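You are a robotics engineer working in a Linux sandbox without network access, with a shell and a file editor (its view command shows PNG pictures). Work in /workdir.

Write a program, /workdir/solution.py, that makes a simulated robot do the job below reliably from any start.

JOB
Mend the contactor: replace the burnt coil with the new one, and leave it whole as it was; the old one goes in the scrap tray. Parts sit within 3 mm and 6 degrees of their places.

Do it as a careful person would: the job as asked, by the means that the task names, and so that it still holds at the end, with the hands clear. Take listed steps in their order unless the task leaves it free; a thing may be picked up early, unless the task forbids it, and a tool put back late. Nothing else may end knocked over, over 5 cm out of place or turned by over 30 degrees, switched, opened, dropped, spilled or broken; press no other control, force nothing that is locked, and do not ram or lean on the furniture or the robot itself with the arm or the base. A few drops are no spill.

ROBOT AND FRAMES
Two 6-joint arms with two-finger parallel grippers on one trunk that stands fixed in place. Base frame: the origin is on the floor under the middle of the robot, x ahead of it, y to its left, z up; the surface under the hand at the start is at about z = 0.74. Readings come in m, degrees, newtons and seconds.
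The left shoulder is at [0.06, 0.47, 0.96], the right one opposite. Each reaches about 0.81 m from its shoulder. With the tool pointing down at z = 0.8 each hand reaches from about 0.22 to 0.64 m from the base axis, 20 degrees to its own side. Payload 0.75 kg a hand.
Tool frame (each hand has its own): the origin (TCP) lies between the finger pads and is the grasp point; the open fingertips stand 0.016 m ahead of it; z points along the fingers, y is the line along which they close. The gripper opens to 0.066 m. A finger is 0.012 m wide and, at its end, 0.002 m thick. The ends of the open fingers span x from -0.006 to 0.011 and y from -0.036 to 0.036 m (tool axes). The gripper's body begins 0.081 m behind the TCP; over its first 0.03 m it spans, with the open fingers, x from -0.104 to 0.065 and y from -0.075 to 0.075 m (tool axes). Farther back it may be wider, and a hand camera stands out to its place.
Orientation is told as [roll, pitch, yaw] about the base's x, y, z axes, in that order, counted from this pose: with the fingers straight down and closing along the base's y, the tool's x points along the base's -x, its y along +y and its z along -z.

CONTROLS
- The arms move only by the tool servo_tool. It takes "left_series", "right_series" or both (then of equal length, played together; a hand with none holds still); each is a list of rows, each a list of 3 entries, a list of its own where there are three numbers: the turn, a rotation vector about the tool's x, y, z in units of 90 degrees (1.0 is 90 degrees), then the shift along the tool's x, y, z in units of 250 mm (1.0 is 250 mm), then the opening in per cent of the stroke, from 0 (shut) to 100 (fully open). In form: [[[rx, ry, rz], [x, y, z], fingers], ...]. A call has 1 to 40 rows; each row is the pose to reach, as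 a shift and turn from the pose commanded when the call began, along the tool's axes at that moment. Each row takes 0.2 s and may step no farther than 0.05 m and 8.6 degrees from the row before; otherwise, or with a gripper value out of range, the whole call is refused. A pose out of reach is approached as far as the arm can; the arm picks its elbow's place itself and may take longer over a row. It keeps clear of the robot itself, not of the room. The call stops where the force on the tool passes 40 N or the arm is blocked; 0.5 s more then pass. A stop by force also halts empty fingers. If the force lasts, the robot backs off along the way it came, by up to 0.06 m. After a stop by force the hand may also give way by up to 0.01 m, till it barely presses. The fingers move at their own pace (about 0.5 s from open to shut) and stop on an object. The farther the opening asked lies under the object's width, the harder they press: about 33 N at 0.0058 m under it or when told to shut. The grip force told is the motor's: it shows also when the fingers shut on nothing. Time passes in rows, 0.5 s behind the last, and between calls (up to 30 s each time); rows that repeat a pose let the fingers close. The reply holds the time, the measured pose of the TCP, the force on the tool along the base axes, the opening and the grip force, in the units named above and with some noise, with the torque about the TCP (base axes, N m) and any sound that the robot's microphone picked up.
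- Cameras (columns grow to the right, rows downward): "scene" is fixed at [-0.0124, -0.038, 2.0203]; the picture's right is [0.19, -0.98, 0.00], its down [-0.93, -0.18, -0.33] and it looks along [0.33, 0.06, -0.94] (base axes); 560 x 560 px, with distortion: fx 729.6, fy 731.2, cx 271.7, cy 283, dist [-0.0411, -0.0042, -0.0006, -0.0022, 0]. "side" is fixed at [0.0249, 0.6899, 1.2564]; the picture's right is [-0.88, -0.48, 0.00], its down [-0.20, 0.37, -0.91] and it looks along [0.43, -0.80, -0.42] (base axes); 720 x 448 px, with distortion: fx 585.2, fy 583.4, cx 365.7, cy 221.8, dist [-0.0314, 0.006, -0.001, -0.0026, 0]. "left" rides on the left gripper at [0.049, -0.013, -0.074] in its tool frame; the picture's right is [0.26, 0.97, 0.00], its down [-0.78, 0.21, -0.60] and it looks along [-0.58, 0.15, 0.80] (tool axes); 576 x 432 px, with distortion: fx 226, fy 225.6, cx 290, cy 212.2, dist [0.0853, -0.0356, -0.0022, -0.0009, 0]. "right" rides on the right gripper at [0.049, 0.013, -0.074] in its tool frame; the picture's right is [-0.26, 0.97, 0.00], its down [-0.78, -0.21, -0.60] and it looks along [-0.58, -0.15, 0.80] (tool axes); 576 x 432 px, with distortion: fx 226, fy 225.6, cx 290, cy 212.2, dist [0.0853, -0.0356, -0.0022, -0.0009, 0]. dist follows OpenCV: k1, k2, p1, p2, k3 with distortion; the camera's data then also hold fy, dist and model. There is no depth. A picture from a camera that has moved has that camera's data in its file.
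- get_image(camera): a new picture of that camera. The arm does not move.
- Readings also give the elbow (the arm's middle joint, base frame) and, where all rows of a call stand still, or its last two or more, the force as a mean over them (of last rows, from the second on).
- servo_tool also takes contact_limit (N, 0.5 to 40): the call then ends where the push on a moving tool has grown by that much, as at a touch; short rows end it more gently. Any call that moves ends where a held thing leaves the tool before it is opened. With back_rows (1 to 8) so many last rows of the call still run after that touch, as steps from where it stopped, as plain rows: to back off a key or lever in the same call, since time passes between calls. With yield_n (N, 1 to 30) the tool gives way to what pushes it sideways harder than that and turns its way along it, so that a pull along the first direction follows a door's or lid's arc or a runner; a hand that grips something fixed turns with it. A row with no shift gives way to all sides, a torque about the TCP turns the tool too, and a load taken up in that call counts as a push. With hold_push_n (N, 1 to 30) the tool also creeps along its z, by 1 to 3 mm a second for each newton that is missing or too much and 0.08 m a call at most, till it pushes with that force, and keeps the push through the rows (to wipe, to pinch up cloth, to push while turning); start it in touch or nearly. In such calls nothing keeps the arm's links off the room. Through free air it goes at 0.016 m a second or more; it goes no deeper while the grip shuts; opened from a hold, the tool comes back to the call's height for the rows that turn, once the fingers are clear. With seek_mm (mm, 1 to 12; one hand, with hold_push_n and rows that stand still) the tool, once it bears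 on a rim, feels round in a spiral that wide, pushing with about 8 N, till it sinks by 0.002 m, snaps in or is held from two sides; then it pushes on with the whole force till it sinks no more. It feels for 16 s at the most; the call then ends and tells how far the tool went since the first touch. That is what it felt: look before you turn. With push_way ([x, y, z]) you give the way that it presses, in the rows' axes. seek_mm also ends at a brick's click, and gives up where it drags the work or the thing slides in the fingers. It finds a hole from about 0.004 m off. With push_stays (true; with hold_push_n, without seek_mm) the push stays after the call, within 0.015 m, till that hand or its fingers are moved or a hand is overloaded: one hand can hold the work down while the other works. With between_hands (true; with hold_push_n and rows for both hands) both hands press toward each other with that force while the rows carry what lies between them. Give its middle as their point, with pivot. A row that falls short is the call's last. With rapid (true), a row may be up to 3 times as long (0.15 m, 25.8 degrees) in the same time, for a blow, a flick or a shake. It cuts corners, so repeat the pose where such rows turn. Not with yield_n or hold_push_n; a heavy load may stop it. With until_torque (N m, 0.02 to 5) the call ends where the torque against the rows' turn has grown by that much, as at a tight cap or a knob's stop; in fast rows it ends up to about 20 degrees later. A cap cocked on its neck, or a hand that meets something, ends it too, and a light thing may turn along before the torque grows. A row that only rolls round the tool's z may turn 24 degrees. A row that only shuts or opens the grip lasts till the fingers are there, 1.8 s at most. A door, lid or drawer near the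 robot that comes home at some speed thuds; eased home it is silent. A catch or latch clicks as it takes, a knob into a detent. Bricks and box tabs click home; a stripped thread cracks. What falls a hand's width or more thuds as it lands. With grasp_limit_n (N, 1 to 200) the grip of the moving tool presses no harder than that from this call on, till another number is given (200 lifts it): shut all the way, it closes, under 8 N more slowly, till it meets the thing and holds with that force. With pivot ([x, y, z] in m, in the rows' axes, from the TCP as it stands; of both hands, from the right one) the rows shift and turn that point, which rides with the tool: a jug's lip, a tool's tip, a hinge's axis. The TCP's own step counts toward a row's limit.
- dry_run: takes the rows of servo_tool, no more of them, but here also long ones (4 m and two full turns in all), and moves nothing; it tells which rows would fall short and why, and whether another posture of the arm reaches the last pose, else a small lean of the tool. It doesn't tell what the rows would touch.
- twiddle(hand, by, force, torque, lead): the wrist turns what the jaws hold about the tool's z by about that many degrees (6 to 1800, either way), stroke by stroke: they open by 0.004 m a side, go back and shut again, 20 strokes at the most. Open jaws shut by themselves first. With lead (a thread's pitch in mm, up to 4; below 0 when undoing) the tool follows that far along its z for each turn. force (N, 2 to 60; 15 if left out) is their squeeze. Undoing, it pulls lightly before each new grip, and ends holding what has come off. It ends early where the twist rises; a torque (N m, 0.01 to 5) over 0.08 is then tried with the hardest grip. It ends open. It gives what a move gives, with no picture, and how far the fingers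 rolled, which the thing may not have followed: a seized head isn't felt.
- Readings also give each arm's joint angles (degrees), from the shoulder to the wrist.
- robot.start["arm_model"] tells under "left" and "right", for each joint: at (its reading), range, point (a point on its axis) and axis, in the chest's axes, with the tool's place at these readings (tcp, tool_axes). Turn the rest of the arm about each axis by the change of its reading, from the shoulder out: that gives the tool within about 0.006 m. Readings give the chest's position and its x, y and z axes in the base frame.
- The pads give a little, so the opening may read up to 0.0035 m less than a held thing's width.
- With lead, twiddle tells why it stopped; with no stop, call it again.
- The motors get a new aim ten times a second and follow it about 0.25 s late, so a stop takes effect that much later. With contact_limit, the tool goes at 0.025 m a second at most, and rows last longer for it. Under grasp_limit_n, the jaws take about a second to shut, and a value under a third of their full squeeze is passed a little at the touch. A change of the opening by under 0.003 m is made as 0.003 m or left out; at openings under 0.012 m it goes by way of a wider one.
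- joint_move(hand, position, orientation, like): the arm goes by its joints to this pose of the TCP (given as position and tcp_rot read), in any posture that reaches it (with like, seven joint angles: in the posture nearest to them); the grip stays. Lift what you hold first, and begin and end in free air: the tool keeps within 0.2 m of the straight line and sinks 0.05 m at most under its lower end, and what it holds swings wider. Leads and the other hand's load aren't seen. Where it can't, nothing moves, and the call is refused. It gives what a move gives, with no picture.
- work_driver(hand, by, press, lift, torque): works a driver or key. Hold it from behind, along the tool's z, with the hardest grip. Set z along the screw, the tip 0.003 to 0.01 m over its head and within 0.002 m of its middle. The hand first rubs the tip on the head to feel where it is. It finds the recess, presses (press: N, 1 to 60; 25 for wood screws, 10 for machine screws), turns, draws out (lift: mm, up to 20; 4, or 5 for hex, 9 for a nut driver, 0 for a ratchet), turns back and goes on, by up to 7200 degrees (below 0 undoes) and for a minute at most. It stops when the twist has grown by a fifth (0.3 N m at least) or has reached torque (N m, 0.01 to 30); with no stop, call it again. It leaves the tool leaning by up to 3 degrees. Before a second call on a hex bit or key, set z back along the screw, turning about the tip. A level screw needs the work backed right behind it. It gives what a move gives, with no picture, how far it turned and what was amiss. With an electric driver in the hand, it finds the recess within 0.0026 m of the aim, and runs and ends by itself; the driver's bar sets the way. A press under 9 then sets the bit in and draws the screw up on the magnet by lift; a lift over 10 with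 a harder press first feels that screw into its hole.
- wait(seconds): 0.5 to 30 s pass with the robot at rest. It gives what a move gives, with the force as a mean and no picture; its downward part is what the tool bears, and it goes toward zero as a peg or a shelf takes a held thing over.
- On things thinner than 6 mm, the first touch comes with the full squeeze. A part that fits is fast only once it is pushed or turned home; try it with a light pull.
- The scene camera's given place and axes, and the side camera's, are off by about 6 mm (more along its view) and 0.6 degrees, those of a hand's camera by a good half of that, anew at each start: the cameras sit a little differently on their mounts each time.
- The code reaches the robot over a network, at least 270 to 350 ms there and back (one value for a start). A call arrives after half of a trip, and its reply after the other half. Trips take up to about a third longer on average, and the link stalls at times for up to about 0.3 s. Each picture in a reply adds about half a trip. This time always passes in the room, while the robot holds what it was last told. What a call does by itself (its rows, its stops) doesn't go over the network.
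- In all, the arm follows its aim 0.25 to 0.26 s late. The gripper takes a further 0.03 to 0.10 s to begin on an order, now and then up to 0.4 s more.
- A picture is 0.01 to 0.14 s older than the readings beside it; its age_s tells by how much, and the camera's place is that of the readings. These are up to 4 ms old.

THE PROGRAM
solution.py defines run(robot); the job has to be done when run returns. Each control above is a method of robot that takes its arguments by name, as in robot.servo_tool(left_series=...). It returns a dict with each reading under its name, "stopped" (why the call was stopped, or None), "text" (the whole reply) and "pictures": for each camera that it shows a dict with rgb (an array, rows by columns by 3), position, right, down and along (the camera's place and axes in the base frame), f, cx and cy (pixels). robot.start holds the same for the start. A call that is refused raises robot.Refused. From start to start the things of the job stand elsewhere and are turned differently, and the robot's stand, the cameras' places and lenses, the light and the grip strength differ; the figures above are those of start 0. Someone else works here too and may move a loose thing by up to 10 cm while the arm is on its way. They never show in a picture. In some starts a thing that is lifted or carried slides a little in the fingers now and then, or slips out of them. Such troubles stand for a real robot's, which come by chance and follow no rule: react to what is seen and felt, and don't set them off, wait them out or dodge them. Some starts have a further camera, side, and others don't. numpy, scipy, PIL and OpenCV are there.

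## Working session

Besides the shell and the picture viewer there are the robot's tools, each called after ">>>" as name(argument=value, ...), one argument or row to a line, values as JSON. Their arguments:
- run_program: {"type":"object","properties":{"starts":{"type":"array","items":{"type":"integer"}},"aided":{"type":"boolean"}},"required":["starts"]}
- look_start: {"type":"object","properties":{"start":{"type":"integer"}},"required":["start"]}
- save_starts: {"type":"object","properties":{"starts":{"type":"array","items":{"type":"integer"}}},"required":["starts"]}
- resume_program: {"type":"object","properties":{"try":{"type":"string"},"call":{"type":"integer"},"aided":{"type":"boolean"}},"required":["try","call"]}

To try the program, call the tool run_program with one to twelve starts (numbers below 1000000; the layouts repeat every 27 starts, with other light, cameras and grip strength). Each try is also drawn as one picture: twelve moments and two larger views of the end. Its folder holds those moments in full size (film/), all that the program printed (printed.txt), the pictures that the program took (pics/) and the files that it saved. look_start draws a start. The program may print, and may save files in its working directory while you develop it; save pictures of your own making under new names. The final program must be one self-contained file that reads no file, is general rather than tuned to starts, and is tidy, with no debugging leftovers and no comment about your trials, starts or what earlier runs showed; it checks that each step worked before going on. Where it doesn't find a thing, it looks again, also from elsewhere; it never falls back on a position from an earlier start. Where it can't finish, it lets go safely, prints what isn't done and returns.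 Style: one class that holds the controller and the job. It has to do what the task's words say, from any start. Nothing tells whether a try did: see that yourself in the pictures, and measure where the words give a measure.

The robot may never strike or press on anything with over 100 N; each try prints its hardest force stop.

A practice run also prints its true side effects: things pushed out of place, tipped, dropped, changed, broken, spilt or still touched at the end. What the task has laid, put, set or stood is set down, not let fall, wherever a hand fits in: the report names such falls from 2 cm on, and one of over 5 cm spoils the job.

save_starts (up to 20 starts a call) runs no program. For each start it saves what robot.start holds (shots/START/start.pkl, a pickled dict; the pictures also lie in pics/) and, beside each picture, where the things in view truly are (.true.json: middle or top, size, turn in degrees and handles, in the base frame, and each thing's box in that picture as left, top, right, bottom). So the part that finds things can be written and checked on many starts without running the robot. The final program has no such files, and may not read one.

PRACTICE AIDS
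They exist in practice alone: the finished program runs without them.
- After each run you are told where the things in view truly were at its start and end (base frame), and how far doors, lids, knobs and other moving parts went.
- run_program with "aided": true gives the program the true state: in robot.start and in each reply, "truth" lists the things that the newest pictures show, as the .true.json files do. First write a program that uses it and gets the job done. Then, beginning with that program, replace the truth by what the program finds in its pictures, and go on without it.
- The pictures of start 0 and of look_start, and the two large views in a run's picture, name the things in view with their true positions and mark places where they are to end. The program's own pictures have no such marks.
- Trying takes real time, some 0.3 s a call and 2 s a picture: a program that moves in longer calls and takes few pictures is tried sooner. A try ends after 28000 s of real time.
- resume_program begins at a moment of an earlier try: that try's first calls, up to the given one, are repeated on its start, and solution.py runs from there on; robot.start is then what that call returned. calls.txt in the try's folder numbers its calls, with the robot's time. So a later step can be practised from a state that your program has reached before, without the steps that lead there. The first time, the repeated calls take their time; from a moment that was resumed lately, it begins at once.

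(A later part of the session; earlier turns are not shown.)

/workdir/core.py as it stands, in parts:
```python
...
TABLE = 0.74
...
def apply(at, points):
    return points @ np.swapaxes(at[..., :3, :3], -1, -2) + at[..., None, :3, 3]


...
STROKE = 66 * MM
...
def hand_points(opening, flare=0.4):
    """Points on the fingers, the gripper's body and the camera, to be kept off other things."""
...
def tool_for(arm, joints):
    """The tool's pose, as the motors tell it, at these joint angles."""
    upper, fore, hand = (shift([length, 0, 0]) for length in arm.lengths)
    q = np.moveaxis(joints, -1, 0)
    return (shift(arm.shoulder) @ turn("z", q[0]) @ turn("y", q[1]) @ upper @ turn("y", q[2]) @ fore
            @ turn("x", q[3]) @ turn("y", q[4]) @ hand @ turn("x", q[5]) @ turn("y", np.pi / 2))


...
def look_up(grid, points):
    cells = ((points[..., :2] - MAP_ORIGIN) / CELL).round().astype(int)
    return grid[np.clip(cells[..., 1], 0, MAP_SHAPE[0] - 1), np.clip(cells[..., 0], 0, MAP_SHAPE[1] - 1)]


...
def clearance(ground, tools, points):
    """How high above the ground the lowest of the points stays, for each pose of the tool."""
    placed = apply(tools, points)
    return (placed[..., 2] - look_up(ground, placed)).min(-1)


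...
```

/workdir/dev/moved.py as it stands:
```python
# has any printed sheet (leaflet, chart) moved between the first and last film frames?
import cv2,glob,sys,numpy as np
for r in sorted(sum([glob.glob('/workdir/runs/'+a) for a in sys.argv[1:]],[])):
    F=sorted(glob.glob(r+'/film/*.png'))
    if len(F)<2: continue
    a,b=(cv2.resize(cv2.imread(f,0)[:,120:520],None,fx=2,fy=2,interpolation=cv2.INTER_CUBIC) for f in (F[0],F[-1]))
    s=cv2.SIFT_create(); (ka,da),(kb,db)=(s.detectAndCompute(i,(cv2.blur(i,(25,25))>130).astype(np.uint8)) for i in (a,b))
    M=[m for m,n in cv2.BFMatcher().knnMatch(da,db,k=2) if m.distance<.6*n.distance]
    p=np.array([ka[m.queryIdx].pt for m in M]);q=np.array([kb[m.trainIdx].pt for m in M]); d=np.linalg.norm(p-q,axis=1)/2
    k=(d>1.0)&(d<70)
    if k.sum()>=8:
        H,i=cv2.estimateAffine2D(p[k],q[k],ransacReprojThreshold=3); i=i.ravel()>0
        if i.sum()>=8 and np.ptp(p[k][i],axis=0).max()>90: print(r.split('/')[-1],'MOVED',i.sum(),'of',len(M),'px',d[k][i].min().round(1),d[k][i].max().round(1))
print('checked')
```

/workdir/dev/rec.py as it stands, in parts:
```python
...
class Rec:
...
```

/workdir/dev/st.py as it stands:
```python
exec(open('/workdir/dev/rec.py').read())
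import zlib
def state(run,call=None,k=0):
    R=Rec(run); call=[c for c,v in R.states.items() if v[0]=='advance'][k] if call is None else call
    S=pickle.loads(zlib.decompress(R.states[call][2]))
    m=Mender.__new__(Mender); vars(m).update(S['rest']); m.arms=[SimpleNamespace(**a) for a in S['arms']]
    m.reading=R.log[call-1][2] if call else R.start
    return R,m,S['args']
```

View /workdir/runs/050_start165/film.png

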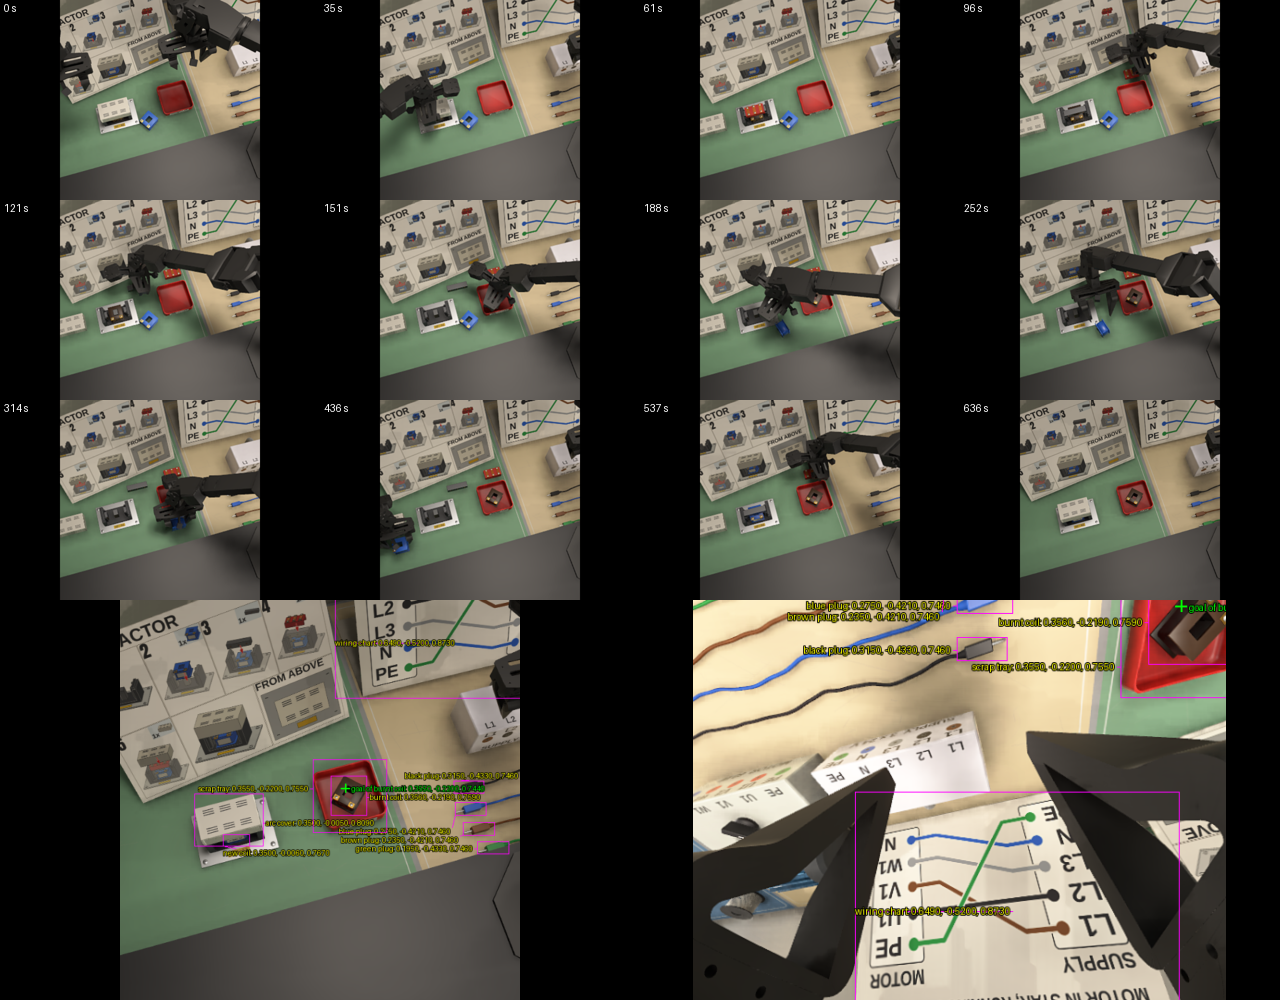

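```bash
cd /workdir; cat > /tmp/c1.py <<'EOF'
exec(open('/workdir/dev/st.py').read())
R=Rec('050_start165')
S=pickle.loads(zlib.decompress(list(R.states.values())[1][2])); bd=S['rest']['backdrop']
arms={a['side']:SimpleNamespace(**a) for a in S['arms']}
for mv in R.moves:
    if 310<mv['t']<440 and mv['n']>1:
        arm=arms[mv['side']]; T=tool_for(arm,mv['q1']); T[:3,3]+=arm.offset
        P=apply(T,hand_points(STROKE)); W=T[:3,3]-arm.lengths[2]*T[:3,2]
        print(round(mv['t']),mv['side'],mv['by'],mv['n'],T[:3,3]*1000,'wrist',W*1000,'maxx',P[P[:,0].argmax()]*1000,'clr',round(1000*clearance(bd,T,hand_points(STROKE))),mv['F'],mv['e'])
for y in (-.2,-.1,0,.1,.2): print(y,[int(1000*(look_up(bd,np.array([x,y,0]))-TABLE)) for x in np.arange(.42,.66,.02)])
EOF
python3 /tmp/c1.py
```

```text
314 right travel 19 [ 243.49 -194.22  791.67] wrist [ 275.18 -199.26  988.79] maxx [ 372.44 -128.16  915.48] clr 23 [1.5, 2.2, 4.1] [-0.64 -0.54  0.04]
324 right glide 4 [ 245.99 -188.93  815.27] wrist [ 276.65 -197.98 1012.41] maxx [ 374.54 -125.81  941.02] clr 46 [-0.9, -1.0, -10.3] [ 0.65  1.59 -1.48]
335 right travel 36 [ 268.59 -194.73  825.17] wrist [ 405.16 -198.18  970.84] maxx [ 416.08 -125.69  881.84] clr 65 [-11.4, -7.7, 4.3] [-0.13  0.64  2.16]
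340 right glide 4 [ 266.99 -195.22  851.87] wrist [ 404.86 -198.36  996.32] maxx [ 414.68 -125.66  907.35] clr 92 [-2.1, -1.3, -8.1] [-1.86 -1.12 -2.84]
350 right travel 35 [ 253.69 -186.32  840.27] wrist [ 282.59 -195.19 1037.68] maxx [ 381.34 -123.45  967.05] clr 81 [10.4, 10.3, -4.2] [1.98 1.52 1.66]
353 right glide 4 [ 247.09 -190.33  812.07] wrist [ 276.24 -198.95 1009.45] maxx [ 375.22 -127.8   938.54] clr 42 [0.4, -1.6, 5.3] [1.38 1.23 1.81]
367 right travel 19 [ 303.69 -111.53  793.57] wrist [303.17 -83.48 991.3 ] maxx [382.95  -0.49 859.84] clr 35 [1.8, 3.7, 3.4] [ 1.   -0.01 -0.09]
377 right glide 4 [ 304.19 -109.33  821.07] wrist [ 303.52  -80.93 1018.75] maxx [384.52   0.94 887.34] clr 62 [-1.1, -1.0, -7.6] [1.02 0.99 1.79]
384 right travel 19 [ 332.49 -467.42  979.47] wrist [ 325.4  -468.42 1179.05] maxx [ 436.81 -397.6  1064.58] clr 213 [14.2, 1.7, 0.2] [-2.14  0.91  1.52]
390 left travel 26 [308.49 -88.12 825.71] wrist [304.94  50.68 969.27] maxx [382.52  15.43 840.11] clr 66 [-4.5, 9.2, 4.1] [-0.84  0.19 -0.46]
393 left glide 3 [ 309.99 -108.52  812.51] wrist [305.75  31.29 955.06] maxx [384.18  -5.06 826.73] clr 52 [-8.1, 14.9, 5.3] [ 0.77 -0.23  1.31]
412 left travel 26 [279.39 144.88 775.81] wrist [421.04 142.63 916.58] maxx [452.93  69.93 800.02] clr 18 [-11.1, 9.8, 4.6] [-2.65 -0.54 -0.55]
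414 left glide 2 [284.29 143.38 768.41] wrist [425.54 141.82 909.59] maxx [457.84  68.7  793.41] clr 11 [-14.6, 9.8, 7.3] [-1.47 -1.96  1.79]
423 left glide 4 [284.29 146.98 799.11] wrist [426.74 142.65 939.02] maxx [458.1  220.5  825.69] clr 40 [12.9, -12.0, -8.7] [-2.15  1.86 -1.78]
429 left travel 8 [280.29 141.48 827.11] wrist [ 306.32  138.79 1025.1 ] maxx [403.06 212.94 954.16] clr 68 [9.8, -13.7, -4.6] [ 0.14 -0.76  0.78]
432 left glide 4 [276.29 142.78 795.11] wrist [305.03 140.74 992.74] maxx [400.65 214.85 920.25] clr 36 [3.0, -2.4, 5.8] [ 0.33  0.29 -0.17]
-0.2 [0, 0, 0, 0, 36, 65, 96, 125, 156, 185, 215, 245, 276]
-0.1 [0, 0, 0, 32, 62, 92, 122, 153, 182, 213, 242, 273, 299]
0 [0, 0, 32, 62, 92, 122, 153, 182, 213, 242, 273, 299, 299]
0.1 [0, 14, 45, 74, 105, 134, 164, 195, 224, 255, 284, 299, 299]
0.2 [0, 0, 0, 14, 45, 74, 105, 134, 164, 195, 224, 255, 284]
```

>>> run_program(
  starts=[198,199,200,201,202,203,204,205,206,207,208,209],
)

```text
start 198: the program ran to its end; ended at 435 s after 272 calls; force stops 0; side effects: none; picture: runs/052_start198/film.png
truly, at the start (base frame, m): new coil middle [0.291, -0.033, 0.755], turned -134.0 degrees; arc cover middle [0.45, 0.095, 0.809], turned -90.0 degrees; burnt coil middle [0.45, 0.095, 0.767], turned -90.0 degrees; scrap tray top [0.319, -0.144, 0.744], turned -1.0 degrees; scrap tray middle [0.319, -0.144, 0.755], turned -1.0 degrees; leaflet middle [0.643, 0.019, 0.873], turned -90.0 degrees; brown plug middle [0.335, -0.321, 0.746], turned -90.0 degrees; blue plug middle [0.375, -0.321, 0.746], turned -90.0 degrees; green plug middle [0.295, -0.333, 0.746], turned -90.0 degrees; black plug middle [0.415, -0.333, 0.746], turned -90.0 degrees; grey plug middle [0.255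, -0.345, 0.746], turned -90.0 degrees
truly, at the end (base frame, m): new coil middle [0.45, 0.095, 0.767], turned -90.0 degrees; arc cover middle [0.45, 0.095, 0.809], turned -90.0 degrees; burnt coil middle [0.319, -0.146, 0.759], turned -106.0 degrees; scrap tray top [0.319, -0.144, 0.744], turned -1.0 degrees; green plug middle [0.295, -0.333, 0.746], turned -90.0 degrees; grey plug middle [0.255, -0.345, 0.746], turned -90.0 degrees; brown plug middle [0.335, -0.321, 0.746], turned -90.0 degrees; blue plug middle [0.375, -0.321, 0.746], turned -90.0 degrees; black plug middle [0.415, -0.333, 0.746], turned -90.0 degrees; scrap tray middle [0.319, -0.144, 0.755], turned -1.0 degrees; wiring chart middle [0.749, -0.42, 0.873], turned -90.0 degrees
Trouble: the carrier is not where it was expected.
  t=427 call 268 HEARD snap STOP None F=[-6.1, 6.3, 24.5] w=0.0
END t 435.3 calls 272 pics 50 cpu 65

start 199: the program ran to its end; ended at 394 s after 255 calls; force stops 0; side effects: none; picture: runs/052_start199/film.png
truly, at the start (base frame, m): new coil middle [0.329, 0.025, 0.755], turned 70.0 degrees; arc cover middle [0.5, 0.145, 0.809], turned -90.0 degrees; burnt coil middle [0.5, 0.145, 0.767], turned -90.0 degrees; scrap tray top [0.487, 0.009, 0.744], turned -84.0 degrees; scrap tray middle [0.487, 0.009, 0.755], turned -84.0 degrees; brown plug middle [0.385, -0.271, 0.746], turned -90.0 degrees; green plug middle [0.345, -0.283, 0.746], turned -90.0 degrees; blue plug middle [0.425, -0.271, 0.746], turned -90.0 degrees; grey plug middle [0.305, -0.295, 0.746], turned -90.0 degrees; black plug middle [0.465, -0.283, 0.746], turned -90.0 degrees
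truly, at the end (base frame, m): new coil middle [0.5, 0.145, 0.767], turned -89.0 degrees; arc cover middle [0.5, 0.145, 0.809], turned -90.0 degrees; burnt coil middle [0.486, 0.008, 0.759], turned -40.0 degrees; scrap tray top [0.487, 0.009, 0.744], turned -84.0 degrees; grey plug middle [0.305, -0.295, 0.746], turned -90.0 degrees; green plug middle [0.345, -0.283, 0.746], turned -90.0 degrees; brown plug middle [0.385, -0.271, 0.746], turned -90.0 degrees; blue plug middle [0.425, -0.271, 0.746], turned -90.0 degrees; black plug middle [0.465, -0.283, 0.746], turned -90.0 degrees
  t=384 call 251 HEARD snap STOP None F=[3.1, -0.3, 22.2] w=0.0
END t 393.6 calls 255 pics 47 cpu 55

start 200: the program ran to its end; ended at 496 s after 287 calls; force stops 0; side effects: none; picture: runs/052_start200/film.png
truly, at the start (base frame, m): new coil middle [0.322, -0.048, 0.755], turned 125.0 degrees; arc cover middle [0.5, 0.095, 0.809], turned -90.0 degrees; burnt coil middle [0.5, 0.095, 0.767], turned -90.0 degrees; scrap tray top [0.493, -0.067, 0.744], turned -106.0 degrees; scrap tray middle [0.493, -0.067, 0.755], turned -106.0 degrees; brown plug middle [0.385, -0.321, 0.746], turned -90.0 degrees; green plug middle [0.345, -0.333, 0.746], turned -90.0 degrees; blue plug middle [0.425, -0.321, 0.746], turned -90.0 degrees; grey plug middle [0.305, -0.345, 0.746], turned -90.0 degrees; black plug middle [0.465, -0.333, 0.746], turned -90.0 degrees
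truly, at the end (base frame, m): new coil middle [0.501, 0.094, 0.767], turned -90.0 degrees; arc cover middle [0.5, 0.095, 0.809], turned -90.0 degrees; burnt coil middle [0.494, -0.065, 0.759], turned -46.0 degrees; scrap tray top [0.493, -0.067, 0.744], turned -106.0 degrees; grey plug middle [0.305, -0.345, 0.746], turned -90.0 degrees; green plug middle [0.345, -0.333, 0.746], turned -90.0 degrees; brown plug middle [0.385, -0.321, 0.746], turned -90.0 degrees; blue plug middle [0.425, -0.321, 0.746], turned -90.0 degrees; black plug middle [0.465, -0.333, 0.746], turned -90.0 degrees
  t=486 call 283 HEARD snap STOP None F=[-0.5, 4.2, 23.0] w=0.0
END t 495.9 calls 287 pics 50 cpu 67

start 201: the program ran to its end; ended at 351 s after 215 calls; force stops 0; side effects: none; picture: runs/052_start201/film.png
truly, at the start (base frame, m): new coil middle [0.332, -0.021, 0.755], turned 150.0 degrees; arc cover middle [0.45, 0.195, 0.809], turned -90.0 degrees; burnt coil middle [0.45, 0.195, 0.767], turned -90.0 degrees; scrap tray top [0.325, 0.156, 0.744], turned 11.0 degrees; scrap tray middle [0.325, 0.156, 0.755], turned 11.0 degrees; brown plug middle [0.335, -0.221, 0.746], turned -90.0 degrees; blue plug middle [0.375, -0.221, 0.746], turned -90.0 degrees; green plug middle [0.295, -0.233, 0.746], turned -90.0 degrees; black plug middle [0.415, -0.233, 0.746], turned -90.0 degrees; leaflet middle [0.632, 0.168, 0.873], turned -85.0 degrees; grey plug middle [0.255, -0.245, 0.746], turned -90.0 degrees
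truly, at the end (base frame, m): new coil middle [0.451, 0.195, 0.767], turned -90.0 degrees; arc cover middle [0.45, 0.195, 0.809], turned -90.0 degrees; burnt coil middle [0.325, 0.157, 0.759], turned -49.0 degrees; scrap tray top [0.325, 0.156, 0.744], turned 11.0 degrees; grey plug middle [0.255, -0.245, 0.746], turned -90.0 degrees; green plug middle [0.295, -0.233, 0.746], turned -90.0 degrees; brown plug middle [0.335, -0.221, 0.746], turned -90.0 degrees; black plug middle [0.415, -0.233, 0.746], turned -90.0 degrees; blue plug middle [0.375, -0.221, 0.746], turned -90.0 degrees; scrap tray middle [0.325, 0.156, 0.755], turned 11.0 degrees; leaflet middle [0.632, 0.168, 0.873], turned -85.0 degrees
  t=340 call 211 HEARD snap STOP None F=[-0.4, 0.0, 22.6] w=0.0
END t 351.1 calls 215 pics 41 cpu 47

start 202: the program ran to its end; ended at 642 s after 378 calls; force stops 0; side effects: none; picture: runs/052_start202/film.png
truly, at the start (base frame, m): new coil middle [0.414, 0.008, 0.755], turned 75.0 degrees; arc cover middle [0.55, 0.195, 0.809], turned -90.0 degrees; burnt coil middle [0.55, 0.195, 0.767], turned -90.0 degrees; scrap tray top [0.542, 0.047, 0.744], turned 68.0 degrees; green plug middle [0.395, -0.233, 0.746], turned -90.0 degrees; scrap tray middle [0.542, 0.047, 0.755], turned 68.0 degrees; brown plug middle [0.435, -0.221, 0.746], turned -90.0 degrees; grey plug middle [0.355, -0.245, 0.746], turned -90.0 degrees; blue plug middle [0.475, -0.221, 0.746], turned -90.0 degrees; black plug middle [0.515, -0.233, 0.746], turned -90.0 degrees
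truly, at the end (base frame, m): new coil middle [0.551, 0.195, 0.767], turned -90.0 degrees; arc cover middle [0.55, 0.195, 0.809], turned -90.0 degrees; burnt coil middle [0.542, 0.045, 0.759], turned -21.0 degrees; scrap tray top [0.542, 0.047, 0.744], turned 68.0 degrees; grey plug middle [0.355, -0.245, 0.746], turned -90.0 degrees; green plug middle [0.395, -0.233, 0.746], turned -90.0 degrees; brown plug middle [0.435, -0.221, 0.746], turned -90.0 degrees; blue plug middle [0.475, -0.221, 0.746], turned -90.0 degrees; black plug middle [0.515, -0.233, 0.746], turned -90.0 degrees
Trouble: the armature is not between the fingers.
Trouble: the armature is not between the fingers.
Trouble: the contactor is not where it was expected.
  t=633 call 374 HEARD snap STOP None F=[-3.8, 6.5, 22.5] w=0.0
END t 641.6 calls 378 pics 69 cpu 103

start 203: the program ran to its end; ended at 392 s after 244 calls; force stops 0; side effects: none; picture: runs/052_start203/film.png
truly, at the start (base frame, m): new coil middle [0.324, -0.018, 0.755], turned 28.0 degrees; arc cover middle [0.45, 0.145, 0.809], turned -90.0 degrees; burnt coil middle [0.45, 0.145, 0.767], turned -90.0 degrees; scrap tray top [0.455, -0.07, 0.744], turned -90.0 degrees; leaflet middle [0.684, 0.131, 0.873], turned -95.0 degrees; scrap tray middle [0.455, -0.07, 0.755], turned -90.0 degrees; brown plug middle [0.335, -0.271, 0.746], turned -90.0 degrees; green plug middle [0.295, -0.283, 0.746], turned -90.0 degrees; blue plug middle [0.375, -0.271, 0.746], turned -90.0 degrees; grey plug middle [0.255, -0.295, 0.746], turned -90.0 degrees; black plug middle [0.415, -0.283, 0.746], turned -90.0 degrees
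truly, at the end (base frame, m): new coil middle [0.45, 0.144, 0.767], turned -90.0 degrees; arc cover middle [0.45, 0.145, 0.809], turned -90.0 degrees; burnt coil middle [0.456, -0.07, 0.759], turned 90.0 degrees; scrap tray top [0.455, -0.07, 0.744], turned -90.0 degrees; grey plug middle [0.255, -0.295, 0.746], turned -90.0 degrees; green plug middle [0.295, -0.283, 0.746], turned -90.0 degrees; brown plug middle [0.335, -0.271, 0.746], turned -90.0 degrees; blue plug middle [0.375, -0.271, 0.746], turned -90.0 degrees; black plug middle [0.415, -0.283, 0.746], turned -90.0 degrees
  t=383 call 240 HEARD snap STOP None F=[-0.5, -0.6, 22.4] w=0.0
END t 392.1 calls 244 pics 47 cpu 57

start 204: the program ran to its end; ended at 502 s after 285 calls; force stops 0; side effects: none; picture: runs/052_start204/film.png
truly, at the start (base frame, m): new coil middle [0.357, -0.118, 0.755], turned 119.0 degrees; arc cover middle [0.45, 0.045, 0.809], turned -90.0 degrees; burnt coil middle [0.45, 0.045, 0.767], turned -90.0 degrees; scrap tray top [0.331, 0.011, 0.744], turned 87.0 degrees; scrap tray middle [0.331, 0.011, 0.755], turned 87.0 degrees; brown plug middle [0.335, -0.371, 0.746], turned -90.0 degrees; blue plug middle [0.375, -0.371, 0.746], turned -90.0 degrees; green plug middle [0.295, -0.383, 0.746], turned -90.0 degrees; black plug middle [0.415, -0.383, 0.746], turned -90.0 degrees; grey plug middle [0.255, -0.395, 0.746], turned -90.0 degrees
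truly, at the end (base frame, m): new coil middle [0.45, 0.045, 0.767], turned -90.0 degrees; arc cover middle [0.45, 0.045, 0.809], turned -90.0 degrees; burnt coil middle [0.332, 0.011, 0.759], turned -63.0 degrees; scrap tray top [0.331, 0.011, 0.744], turned 87.0 degrees; green plug middle [0.295, -0.383, 0.746], turned -90.0 degrees; brown plug middle [0.335, -0.371, 0.746], turned -90.0 degrees; grey plug middle [0.255, -0.395, 0.746], turned -90.0 degrees; blue plug middle [0.375, -0.371, 0.746], turned -90.0 degrees; black plug middle [0.415, -0.383, 0.746], turned -90.0 degrees; wiring chart middle [0.749, -0.47, 0.873], turned -90.0 degrees
Trouble: the new coil is not where it was expected.
  t=492 call 281 HEARD snap STOP None F=[-13.2, 14.3, 17.0] w=0.0
END t 501.8 calls 285 pics 53 cpu 82

start 205: the program ran to its end; ended at 453 s after 288 calls; force stops 1, the hardest at 40 N; side effects: none; picture: runs/052_start205/film.png
truly, at the start (base frame, m): new coil middle [0.314, -0.221, 0.755], turned 91.0 degrees; arc cover middle [0.4, 0.045, 0.809], turned -90.0 degrees; burnt coil middle [0.4, 0.045, 0.767], turned -90.0 degrees; scrap tray top [0.373, -0.114, 0.744], turned -84.0 degrees; scrap tray middle [0.373, -0.114, 0.755], turned -84.0 degrees; blue plug middle [0.325, -0.371, 0.746], turned -90.0 degrees; brown plug middle [0.285, -0.371, 0.746], turned -90.0 degrees; black plug middle [0.365, -0.383, 0.746], turned -90.0 degrees; green plug middle [0.245, -0.383, 0.746], turned -90.0 degrees; grey plug middle [0.205, -0.395, 0.746], turned -90.0 degrees; leaflet middle [0.672, 0.016, 0.873], turned -89.0 degrees
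truly, at the end (base frame, m): new coil middle [0.401, 0.046, 0.767], turned -90.0 degrees; arc cover middle [0.4, 0.045, 0.809], turned -90.0 degrees; burnt coil middle [0.371, -0.113, 0.759], turned -175.0 degrees; scrap tray top [0.373, -0.114, 0.744], turned -84.0 degrees; black plug middle [0.365, -0.383, 0.746], turned -90.0 degrees; blue plug middle [0.325, -0.371, 0.746], turned -90.0 degrees; brown plug middle [0.285, -0.371, 0.746], turned -90.0 degrees; green plug middle [0.245, -0.383, 0.746], turned -90.0 degrees; grey plug middle [0.205, -0.395, 0.746], turned -90.0 degrees; wiring chart middle [0.699, -0.47, 0.873], turned -90.0 degrees; scrap tray middle [0.373, -0.114, 0.755], turned -84.0 degrees
Trouble: stopped in row 4 (right hand): the force on the tool passed its limit at 40 N (th
  t=444 call 284 HEARD snap STOP None F=[-5.0, 3.8, 22.8] w=0.0
END t 453.0 calls 288 pics 50 cpu 58

start 206: the program ran to its end; ended at 454 s after 278 calls; force stops 0; side effects: none; picture: runs/052_start206/film.png
truly, at the start (base frame, m): new coil middle [0.333, 0.179, 0.755], turned -134.0 degrees; arc cover middle [0.45, 0.195, 0.809], turned -90.0 degrees; burnt coil middle [0.45, 0.195, 0.767], turned -90.0 degrees; scrap tray top [0.343, -0.031, 0.744], turned 131.0 degrees; scrap tray middle [0.343, -0.031, 0.755], turned 131.0 degrees; brown plug middle [0.335, -0.221, 0.746], turned -90.0 degrees; blue plug middle [0.375, -0.221, 0.746], turned -90.0 degrees; green plug middle [0.295, -0.233, 0.746], turned -90.0 degrees; black plug middle [0.415, -0.233, 0.746], turned -90.0 degrees; grey plug middle [0.255, -0.245, 0.746], turned -90.0 degrees; leaflet middle [0.65, 0.141, 0.873], turned -80.0 degrees
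truly, at the end (base frame, m): new coil middle [0.45, 0.195, 0.767], turned -90.0 degrees; arc cover middle [0.45, 0.195, 0.809], turned -90.0 degrees; burnt coil middle [0.346, -0.036, 0.759], turned -63.0 degrees; scrap tray top [0.343, -0.032, 0.744], turned 131.0 degrees; grey plug middle [0.255, -0.245, 0.746], turned -90.0 degrees; green plug middle [0.295, -0.233, 0.746], turned -90.0 degrees; brown plug middle [0.335, -0.221, 0.746], turned -90.0 degrees; black plug middle [0.415, -0.233, 0.746], turned -90.0 degrees; blue plug middle [0.375, -0.221, 0.746], turned -90.0 degrees
Trouble: the new coil is not where it was expected.
  t=444 call 274 HEARD snap STOP None F=[0.8, -2.6, 23.7] w=0.0
END t 454.3 calls 278 pics 54 cpu 76

start 207: the program ran to its end; ended at 409 s after 269 calls; force stops 0; side effects: none; picture: runs/052_start207/film.png
truly, at the start (base frame, m): new coil middle [0.321, 0.001, 0.755], turned -28.0 degrees; arc cover middle [0.5, 0.145, 0.809], turned -90.0 degrees; burnt coil middle [0.5, 0.145, 0.767], turned -90.0 degrees; scrap tray top [0.505, -0.07, 0.744], turned -90.0 degrees; scrap tray middle [0.505, -0.07, 0.755], turned -90.0 degrees; brown plug middle [0.385, -0.271, 0.746], turned -90.0 degrees; blue plug middle [0.425, -0.271, 0.746], turned -90.0 degrees; green plug middle [0.345, -0.283, 0.746], turned -90.0 degrees; grey plug middle [0.305, -0.295, 0.746], turned -90.0 degrees; black plug middle [0.465, -0.283, 0.746], turned -90.0 degrees
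truly, at the end (base frame, m): new coil middle [0.501, 0.144, 0.767], turned -90.0 degrees; arc cover middle [0.5, 0.145, 0.809], turned -90.0 degrees; burnt coil middle [0.505, -0.069, 0.759], turned -45.0 degrees; scrap tray top [0.505, -0.07, 0.744], turned -90.0 degrees; grey plug middle [0.305, -0.295, 0.746], turned -90.0 degrees; green plug middle [0.345, -0.283, 0.746], turned -90.0 degrees; brown plug middle [0.385, -0.271, 0.746], turned -90.0 degrees; blue plug middle [0.425, -0.271, 0.746], turned -90.0 degrees; black plug middle [0.465, -0.283, 0.746], turned -90.0 degrees
  t=401 call 265 HEARD snap STOP None F=[4.8, -1.8, 25.5] w=0.0
END t 409.0 calls 269 pics 47 cpu 59

start 208: the program ran to its end; ended at 383 s after 247 calls; force stops 0; side effects: none; picture: runs/052_start208/film.png
truly, at the start (base frame, m): new coil middle [0.475, 0.024, 0.755], turned -57.0 degrees; arc cover middle [0.35, 0.045, 0.809], turned -90.0 degrees; burnt coil middle [0.35, 0.045, 0.767], turned -90.0 degrees; scrap tray top [0.357, -0.1, 0.744], turned 73.0 degrees; scrap tray middle [0.357, -0.1, 0.755], turned 73.0 degrees; blue plug middle [0.275, -0.371, 0.746], turned -90.0 degrees; black plug middle [0.315, -0.383, 0.746], turned -90.0 degrees; brown plug middle [0.235, -0.371, 0.746], turned -90.0 degrees; leaflet middle [0.661, 0.042, 0.873], turned -95.0 degrees; green plug middle [0.195, -0.383, 0.746], turned -90.0 degrees
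truly, at the end (base frame, m): new coil middle [0.351, 0.045, 0.767], turned -90.0 degrees; arc cover middle [0.35, 0.045, 0.809], turned -90.0 degrees; burnt coil middle [0.358, -0.101, 0.759], turned -123.0 degrees; scrap tray top [0.357, -0.1, 0.744], turned 73.0 degrees; black plug middle [0.315, -0.383, 0.746], turned -90.0 degrees; blue plug middle [0.275, -0.371, 0.746], turned -90.0 degrees; brown plug middle [0.235, -0.371, 0.746], turned -90.0 degrees; green plug middle [0.195, -0.383, 0.746], turned -90.0 degrees; grey plug middle [0.155, -0.395, 0.746], turned -90.0 degrees; wiring chart middle [0.649, -0.47, 0.873], turned -90.0 degrees; scrap tray middle [0.357, -0.1, 0.755], turned 73.0 degrees
  t=374 call 243 HEARD snap STOP None F=[1.3, -5.2, 21.6] w=0.0
END t 382.9 calls 247 pics 44 cpu 56

start 209: the program ran to its end; ended at 451 s after 267 calls; force stops 0; side effects: none; picture: runs/052_start209/film.png
truly, at the start (base frame, m): new coil middle [0.286, -0.177, 0.755], turned 87.0 degrees; arc cover middle [0.45, 0.045, 0.809], turned -90.0 degrees; burnt coil middle [0.45, 0.045, 0.767], turned -90.0 degrees; scrap tray top [0.455, -0.17, 0.744], turned -90.0 degrees; scrap tray middle [0.455, -0.17, 0.755], turned -90.0 degrees; brown plug middle [0.335, -0.371, 0.746], turned -90.0 degrees; blue plug middle [0.375, -0.371, 0.746], turned -90.0 degrees; green plug middle [0.295, -0.383, 0.746], turned -90.0 degrees; black plug middle [0.415, -0.383, 0.746], turned -90.0 degrees; grey plug middle [0.255, -0.395, 0.746], turned -90.0 degrees; leaflet middle [0.714, 0.009, 0.873], turned -98.0 degrees
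truly, at the end (base frame, m): new coil middle [0.45, 0.045, 0.767], turned -89.0 degrees; arc cover middle [0.45, 0.045, 0.809], turned -90.0 degrees; burnt coil middle [0.455, -0.169, 0.759], turned -60.0 degrees; scrap tray top [0.455, -0.17, 0.744], turned -90.0 degrees; green plug middle [0.295, -0.383, 0.746], turned -90.0 degrees; brown plug middle [0.335, -0.371, 0.746], turned -90.0 degrees; grey plug middle [0.255, -0.395, 0.746], turned -90.0 degrees; blue plug middle [0.375, -0.371, 0.746], turned -90.0 degrees; black plug middle [0.415, -0.383, 0.746], turned -90.0 degrees; scrap tray middle [0.455, -0.17, 0.755], turned -90.0 degrees; wiring chart middle [0.749, -0.47, 0.873], turned -90.0 degrees
  t=441 call 263 HEARD snap STOP None F=[-14.5, 14.4, 17.6] w=0.0
END t 451.0 calls 267 pics 49 cpu 65
```

```bash
cd /workdir; python3 dev/moved.py '052*'; for s in 202; do echo == $s; grep -v '^     mv\|mount' runs/052_start$s/log.txt | grep -B14 -A22 'Trouble' | cut -c1-200; done; echo == 205;  grep -v 'mount' runs/052_start205/log.txt | grep -B12 -A14 'Trouble' | cut -c1-250
```

```text
checked
== 202
   fit p32 ['armature'] s=0.92 n=213 u=0.4 d=[-0.03 -0.22 -0.07] r=[0.56 0.3  0.09]
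   fit p32 ['base', 'new coil'] s=0.75 n=459 u=0.6 d=[-0.24 -0.15 -0.16] r=[ 0.34 -0.16 -0.09]
  t=316 p32 entered [-0.09  0.6   8.68] [0.43 1.73 0.2 ]
  t=320 descend touch=True e=[ 2.71 -1.31 10.85] F=[-10.3, 3.2, 5.6]
  t=320 sunk True [ 2.11 -1.48  2.94] [-0.34  1.12 -0.21]
   fit p33 ['base', 'new coil'] s=0.91 n=806 u=0.6 d=[-0.   -0.63 -0.5 ] r=[-0.38 -0.09  0.04]
   fit p33 ['armature'] s=0.46 n=160 u=3.5 d=[-5.26  1.05  0.49] r=[ 0.33 -3.57  0.27]
   fit p33 ['armature'] s=0.06 n=156 u=1.7 d=[-1.11  0.49  0.02] r=[-0.   -0.01 -0.09]
  t=325 SEATED? armature [-2.56 -0.05  3.62] [ 0.07 -2.45 -0.02]
t=325 call 191 p34 PLAN armature->seat left via=seat up=[0. 0. 1.]>[0. 0. 1.] from [549.47 200.69 813.07] lean 25 span 0.517 roll 81 to [553.04 200.77 809.47] lean 25 span 0.527 roll 80
   fit p34 ['armature'] s=0.53 n=161 u=0.6 d=[ 0.97 -0.26 -0.78] r=[0.   0.   0.27]
   fit p35 ['armature'] s=0.56 n=234 u=0.9 d=[ 0.7   4.12 -0.31] r=[ 0.   -0.   -0.13]
  t=344 descend touch=False e=[ 0.21 -1.1   1.  ] F=[-5.7, 1.4, 4.3]
  t=350 grip 23.4 F=[-7.2, 2.7, 2.7] skew=[ 0.45  0.13 -0.02] off=[-4.04  7.    1.97] bias=[-0.79 -0.03 -0.    0.47 -2.51  2.54]
Trouble: the armature is not between the fingers.
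   fit p36 ['armature'] s=0.40 n=44 u=0.5 d=[-0.7   4.02  0.  ] r=[ 0.   -0.    0.32]
   fit p36 ['armature'] s=0.40 n=44 u=0.1 d=[-0.21  0.15  0.  ] r=[ 0.   -0.   -0.01]
   fit p36 ['armature'] s=0.59 n=100 u=2.8 d=[ -2.82 -24.09  -0.01] r=[ 0.   -0.   -3.35]
   fit p36 ['armature'] s=0.61 n=100 u=0.3 d=[ 0.1  -1.09  0.  ] r=[ 0.   -0.   -0.31]
   fit p36 ['armature'] s=0.39 n=64 u=0.4 d=[ 0.45 -3.94 -0.  ] r=[ 0.   -0.    0.29]
   fit p36 ['armature'] s=0.37 n=67 u=0.0 d=[0.19 0.03 0.  ] r=[ 0.   -0.    0.03]
  t=360 p36 SEARCH armature 0.61/100 [662.94 294.95] up=[0. 0. 1.]; 0.40/44 [522.91 493.85] up=[0. 0. 1.]; 0.37/67 [499.43 493.68] up=[0. 0. 1.];
   fit p37 ['base', 'new coil'] s=0.71 n=935 u=0.2 d=[-0.61 -0.24 -0.67] r=[-0.22 -0.17  0.03]
   fit p37 ['armature'] s=0.37 n=180 u=2.7 d=[-1.8  -0.35 -0.15] r=[-0.   -0.01  0.04]
   fit p37 ['armature'] s=0.79 n=185 u=3.5 d=[-12.17   1.03   1.21] r=[ 1.01 -9.4  -0.78]
   fit p37 ['armature'] s=0.83 n=186 u=0.7 d=[-1.02  0.34  2.13] r=[ 2.6  -1.07  1.38]
   fit p37 ['armature'] s=0.83 n=185 u=0.2 d=[-0.26  0.09  0.51] r=[ 1.01 -0.03  0.55]
  t=365 p37 PERCH armature [553.05 195.43 794.1 ] 0.83
t=365 call 214 p38 PLAN armature->seat left via=seat up=[ 0.  -0.1  1. ]>[0. 0. 1.] from [544.07 205.53 819.46] lean -28 span 0.509 roll -92 to [553.02 205.3  807.36] lean -25 span 0.526 roll -99
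   fit p38 ['armature'] s=0.60 n=140 u=1.1 d=[ 3.86  0.19 -1.15] r=[0.   0.   1.52]
   fit p39 ['armature'] s=0.63 n=217 u=1.1 d=[ 0.77  3.57 -0.84] r=[-0.    0.01  0.08]
  t=389 descend touch=False e=[ 0.7  -1.4   1.91] F=[-12.1, 3.1, 2.6]
  t=395 grip 0.0 F=[1.1, 0.2, 2.5] skew=[-0.37  0.12 -0.09] off=[-6.06 -1.03  4.67] bias=[-0.09  0.04  0.08  0.42 -2.33  3.26]
Trouble: the armature is not between the fingers.
   fit p40 ['armature'] s=0.40 n=44 u=0.4 d=[-0.16  4.09  0.  ] r=[ 0.  -0.   0.1]
   fit p40 ['armature'] s=0.41 n=44 u=0.0 d=[-0.05  0.14  0.  ] r=[ 0.   -0.    0.05]
   fit p40 ['armature'] s=0.57 n=100 u=2.8 d=[ -2.95 -24.17  -0.01] r=[ 0.   -0.   -3.45]
   fit p40 ['armature'] s=0.60 n=100 u=0.3 d=[ 0.2  -1.21  0.  ] r=[ 0.   -0.   -0.36]
   fit p40 ['armature'] s=0.38 n=66 u=0.5 d=[ 0.9  -3.99 -0.  ] r=[ 0.  -0.   0.2]
   fit p40 ['armature'] s=0.38 n=66 u=0.1 d=[ 0.23 -0.05  0.  ] r=[ 0.   -0.    0.12]
  t=406 p40 SEARCH armature 0.60/100 [662.91 294.75] up=[0. 0. 1.]; 0.41/44 [523.61 493.9 ] up=[0. 0. 1.]; 0.38/66 [499.93 493.55] up=[0. 0. 1.];
   fit p41 ['base', 'new coil'] s=0.71 n=932 u=0.5 d=[ 0.32 -0.26 -0.42] r=[-0.03  0.03 -0.01]
   fit p41 ['armature'] s=0.69 n=174 u=0.7 d=[-0.38 -0.27 -0.06] r=[ 0.    0.   -0.11]
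   fit p41 ['armature'] s=0.71 n=173 u=2.9 d=[-9.57  5.18 -2.86] r=[-2.14 -1.3   3.81]
   fit p41 ['armature'] s=0.80 n=177 u=1.2 d=[-0.18 -0.22  0.31] r=[10.32  0.08  5.76]
   fit p41 ['armature'] s=0.82 n=176 u=0.2 d=[-0.28  0.07  0.5 ] r=[ 1.27 -0.01  0.64]
  t=411 p41 PERCH armature [553.05 195.43 794.1 ] 0.82
t=411 call 235 p42 PLAN armature->seat left via=seat up=[-0.1  0.   1. ]>[0. 0. 1.] from [550.55 208.33 810.39] lean -30 span 0.533 roll -97 to [553.02 206.59 806.44] lean -30 span 0.520 roll -93
   fit p42 ['armature'] s=0.81 n=137 u=0.8 d=[ 3.66 -0.54 -0.42] r=[ 0.  -0.  -0.2]
   fit p43 ['armature'] s=0.64 n=188 u=0.2 d=[0.25 0.54 0.07] r=[ 0.   -0.    0.11]
  t=437 descend touch=False e=[ 1.27 -0.56  1.98] F=[5.5, -0.4, 5.4]
  t=440 grip 19.4 F=[-7.9, 3.5, 3.4] skew=[-0.26 -0.06  0.08] off=[-6.93 -2.73  5.14] bias=[ 0.19  0.08  0.12  0.38 -2.29  3.57]
   fit p44 ['armature'] s=0.44 n=161 u=0.9 d=[ 0.08 -0.04 -0.01] r=[-0.01  0.    0.02]
   fit p44 ['armature'] s=0.70 n=171 u=2.3 d=[-1.27 -1.5  -2.13] r=[0.15 0.39 0.2 ]
   fit p44 ['armature'] s=0.88 n=164 u=2.7 d=[-2.29 -4.81 -8.55] r=[-0.89  0.68  0.34]
  t=441 p44 grip moved [ 0.1   1.27 10.07] [-0.48  0.93 -0.53]
--
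   fit p59 ['cover'] s=0.83 n=624 u=0.4 d=[ 0.    0.03 -0.02] r=[ 0.01 -0.01 -0.01]
   fit p59 ['cover'] s=0.84 n=624 u=0.2 d=[ 0.03  0.07 -0.05] r=[ 0.04 -0.12 -0.01]
   fit p59 ['cover'] s=0.84 n=624 u=0.2 d=[ 0.03  0.07 -0.05] r=[ 0.04 -0.15 -0.  ]
   fit p59 ['base', 'new coil', 'armature', 'carrier'] s=0.70 n=226 u=0.5 d=[ 0.14  0.56 -0.  ] r=[ 0.01 -0.2  -0.13]
   fit p60 ['cover'] s=0.84 n=624 u=0.1 d=[-0.  0. -0.] r=[-0. -0.  0.]
   fit p60 ['cover'] s=0.84 n=624 u=0.0 d=[-0.  0.  0.] r=[-0.02 -0.01  0.02]
   fit p60 ['cover'] s=0.84 n=624 u=0.0 d=[0.   0.01 0.  ] r=[-0.03 -0.01  0.02]
   fit p60 ['base', 'new coil', 'armature', 'carrier'] s=0.74 n=226 u=0.6 d=[-0.31 -0.65 -0.38] r=[-0.1   0.02  0.02]
  t=549 p60 entered [0.09 0.66 5.  ] [ 0.48  0.03 -0.03]
  t=555 descend touch=True e=[ 1.01  0.8  10.62] F=[-21.1, 9.1, 11.8]
  t=555 sunk True [0.74 0.64 2.76] [-0.3   0.58  0.07]
   fit p61 ['base', 'new coil', 'armature', 'carrier'] s=1.00 n=120 u=0.5 d=[-0.02 -0.39 -0.38] r=[0.11 0.27 0.07]
   fit p61 ['base', 'new coil', 'armature', 'carrier'] s=1.00 n=114 u=0.2 d=[-0.17 -0.19 -0.53] r=[-0.11  0.07  0.  ]
   fit p61 ['base', 'new coil', 'armature', 'carrier'] s=1.00 n=115 u=0.1 d=[-0.17 -0.19 -0.53] r=[-0.13  0.07 -0.01]
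Trouble: the contactor is not where it was expected.
t=570 call 332 p62 PLAN cover->seat left via=seat up=[-0. -0.  1.]>[0. 0. 1.] from [553.68 223.57 824.15] lean 25 span 0.523 roll 82 to [552.98 222.77 821.37] lean 25 span 0.521 roll 82
   fit p62 ['base', 'new coil', 'armature', 'carrier', 'cover'] s=0.97 n=780 u=1.0 d=[-0.57 -0.95 -1.21] r=[ 0.11 -0.43 -0.22]
   fit p63 ['base', 'new coil', 'armature', 'carrier', 'cover'] s=0.92 n=830 u=0.9 d=[0.1  0.57 1.52] r=[ 0.2   0.03 -0.13]
  t=582 descend touch=False e=[-0.22 -1.06  0.35] F=[-0.8, -0.1, 4.5]
  t=586 grip 55.1 F=[-18.8, 5.9, 1.7] skew=[0.15 0.52 0.29] off=[-6.47 -0.72  2.11] bias=[ 0.25  0.1  -0.04  0.29 -2.16  3.56]
   fit p64 ['cover'] s=0.74 n=578 u=2.1 d=[-0.11  0.04 -0.19] r=[0.04 0.   0.  ]
   fit p64 ['cover'] s=0.78 n=573 u=0.6 d=[ 0.01 -0.06 -0.61] r=[ 0.07 -0.25  0.12]
   fit p64 ['cover'] s=0.78 n=575 u=0.5 d=[ 0.04 -0.08 -0.64] r=[ 0.09 -0.38  0.13]
   fit p65 ['cover'] s=0.76 n=573 u=0.1 d=[ 0. -0. -0.] r=[ 0.01 -0.01 -0.  ]
   fit p65 ['cover'] s=0.77 n=573 u=0.5 d=[ 0.06 -0.13 -0.08] r=[ 0.01 -0.26 -0.  ]
   fit p65 ['cover'] s=0.78 n=572 u=0.4 d=[ 0.08 -0.15 -0.1 ] r=[ 0.03 -0.35  0.01]
   fit p65 ['base', 'new coil', 'armature', 'carrier'] s=0.68 n=308 u=0.5 d=[-0.3  -0.49  0.08] r=[0.18 0.15 0.18]
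   fit p66 ['cover'] s=0.81 n=575 u=0.3 d=[ 0.    0.03 -0.02] r=[ 0.01 -0.01 -0.  ]
   fit p66 ['cover'] s=0.81 n=574 u=0.2 d=[ 0.01  0.08 -0.02] r=[ 0.1  -0.06  0.03]
   fit p66 ['cover'] s=0.82 n=574 u=0.1 d=[ 0.01  0.07 -0.03] r=[ 0.1  -0.08  0.03]
   fit p66 ['base', 'new coil', 'armature', 'carrier'] s=0.85 n=197 u=0.6 d=[-0.53  0.06  0.62] r=[ 0.17 -0.04 -0.04]
   fit p67 ['cover'] s=0.80 n=574 u=0.1 d=[ 0.  0. -0.] r=[-0.   -0.   -0.01]
   fit p67 ['cover'] s=0.79 n=576 u=0.1 d=[ 0.   -0.02 -0.  ] r=[-0.04 -0.02 -0.02]
   fit p67 ['cover'] s=0.79 n=576 u=0.0 d=[ 0.01 -0.03  0.  ] r=[-0.06 -0.03 -0.02]
   fit p67 ['base', 'new coil', 'armature', 'carrier'] s=0.88 n=214 u=0.6 d=[ 0.51  0.1  -0.62] r=[ 0.   -0.    0.06]
  t=604 p67 entered [-0.13  0.41  5.55] [-0.01 -0.26  0.29]
  t=610 descend touch=True e=[ 0.69  0.7  10.32] F=[-25.2, 8.9, 11.0]
== 205
     mv t=212 line_up n=1 z=74.7 e=[-0.42  1.08  2.88] want=[ 0.    0.84  0.   -0.   -0.   -0.  ] miss=[ 0.11 -0.31  0.09 -0.01 -0.11  0.  ] F=[0.6, -2.6, 9.0]
  t=212 p21 entered [-0.9   0.9  32.81] [ 0.22 -0.01 -0.07]
     mv t=216 sink n=12 z=73.8 e=[-1.1   0.93  3.61] want=[-0.23  0.55 -0.17 -0.   -0.22 -0.38] miss=[ 0.09 -0.43  0.19  0.2   0.04 -0.02] F=[-17.6, -21.1, 5.2]
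     mv t=217 nudge n=1 z=73.8 e=[0.41 0.52 2.72] want=[0.   0.25 0.   0.   0.   0.  ] miss=[-0.02 -0.18 -0.17 -0.01  0.23  0.  ] F=[-16.7, -19.3, 4.5]
     mv t=218 nudge n=1 z=73.7 e=[0.33 0.41 8.76] want=[ 0.    0.91  0.    0.28 -0.67 -0.37] miss=[-0.02 -0.83 -0.15 -0.26  0.74  0.37] F=[-10.0, -13.6, 14.3]
  t=218 descend touch=True e=[ 0.49  0.39 39.8 ] F=[-10.0, -13.6, 14.3]
     mv t=223 sink n=12 z=74.0 e=[-0.75  1.38  4.81] want=[-0.03  0.35  0.46 -0.24 -0.77  0.02] miss=[ 0.03 -0.4  -0.09  0.34  0.33 -0.02] F=[-19.0, -21.4, 8.6]
     mv t=224 nudge n=1 z=74.0 e=[0.7  0.81 3.79] want=[0.   0.35 0.   0.   0.   0.  ] miss=[-0.   -0.33 -0.04  0.01 -0.    0.2 ] F=[-16.9, -19.6, 8.4]
     mv t=225 nudge n=1 z=74.0 e=[0.72 0.72 8.89] want=[ 0.    0.89  0.    0.26 -0.43 -0.59] miss=[ 0.01 -0.83 -0.16 -0.36  0.58  0.59] F=[-22.1, -28.6, 12.2]
  t=225 descend touch=True e=[ 1.    0.68 40.11] F=[-22.1, -28.6, 12.2]
  t=227 call 134 HEARD None STOP stopped in row 4 (right hand): the force on the tool passed its limit at 40 N (the readings are from after the stop); the commanded pose is now the measured one F=[-1.6, -2.9, 0.7] w=47.7
     mv t=227 sink n=12 z=74.3 e=[-1.14  2.31  4.79] want=[-0.08  0.3   0.24 -0.34 -0.45 -0.11] miss=[ 0.19 -0.16 -0.69 -0.25  0.84  0.81] F=[-1.6, -2.9, 0.7]
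Trouble: stopped in row 4 (right hand): the force on the tool passed its limit at 40 N (the readings are from after the stop); the commanded pose is now the measured one.
     mv t=230 glide n=4 z=96.8 e=[ 0.63 -2.38 -7.57] want=[ 0.   -2.67 -1.   -1.41  3.33  2.1 ] miss=[-0.16  0.74 -0.12 -0.2   0.16  0.1 ] F=[-1.4, -1.9, -10.6]
   fit p22 ['new coil'] s=0.78 n=279 u=0.3 d=[ 0.01 -0.01 -0.02] r=[-0.02 -0.01  0.01]
   fit p22 ['new coil'] s=0.76 n=280 u=0.6 d=[ 0.05  0.09 -0.16] r=[-0.4  -0.02  0.1 ]
   fit p22 ['new coil'] s=0.75 n=280 u=0.2 d=[ 0.04  0.07 -0.16] r=[-0.63  0.    0.17]
     mv t=238 travel n=25 z=40.9 e=[-1.11 -2.43 -2.72] want=[ -2.12  -0.75  13.39 -57.12  -8.31 122.86] miss=[-0.18 -0.12  0.77  0.02 -0.63  0.24] F=[-0.4, -0.2, 4.5]
   fit p23 ['new coil'] s=0.69 n=280 u=0.5 d=[-0.02 -0.02 -0.03] r=[ 0.01  0.02 -0.  ]
   fit p23 ['new coil'] s=0.74 n=270 u=1.2 d=[-0.1  -0.13 -0.03] r=[ 0.17  0.91 -0.09]
   fit p23 ['new coil'] s=0.75 n=267 u=0.4 d=[-0.22 -0.09  0.1 ] r=[ 0.16  1.47 -0.09]
     mv t=240 nudge n=1 z=36.2 e=[-1.1  -0.42 -1.79] want=[ 0.    0.42  0.   -0.69 -1.09  0.59] miss=[-0.03  0.13 -0.02  0.52  0.11 -0.39] F=[-4.9, -4.1, 4.5]
     mv t=241 nudge n=1 z=31.0 e=[-0.45 -0.72 -1.77] want=[ 0.63  0.68  0.   -3.21  0.    3.02] miss=[-0.11  0.12  0.01  0.49 -0.05 -0.32] F=[-7.5, -9.0, 4.4]
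     mv t=242 nudge n=1 z=30.9 e=[-0.2  -0.42  2.25] want=[ 0.    0.31  0.   -0.48 -0.5   0.43] miss=[ 0.06 -0.24 -0.01 -0.01  0.46 -0.13] F=[-11.9, -12.6, 6.1]
     mv t=243 nudge n=1 z=30.8 e=[1.15 1.41 5.99] want=[ 0.    0.71  0.   -0.58 -0.77  0.8 ] miss=[ 0.07 -0.47 -0.32  0.17  0.55 -0.4 ] F=[-10.9, -12.6, 9.6]
     mv t=244 nudge n=1 z=30.9 e=[2.27 2.12 9.93] want=[ 0.    1.06  0.   -0.47 -0.51  0.71] miss=[ 0.02 -0.96 -0.08 -0.03  0.25 -0.31] F=[-11.7, -12.7, 13.7]
  t=244 descend touch=True e=[ 2.01  2.17 25.03] F=[-11.7, -12.7, 13.7]
```

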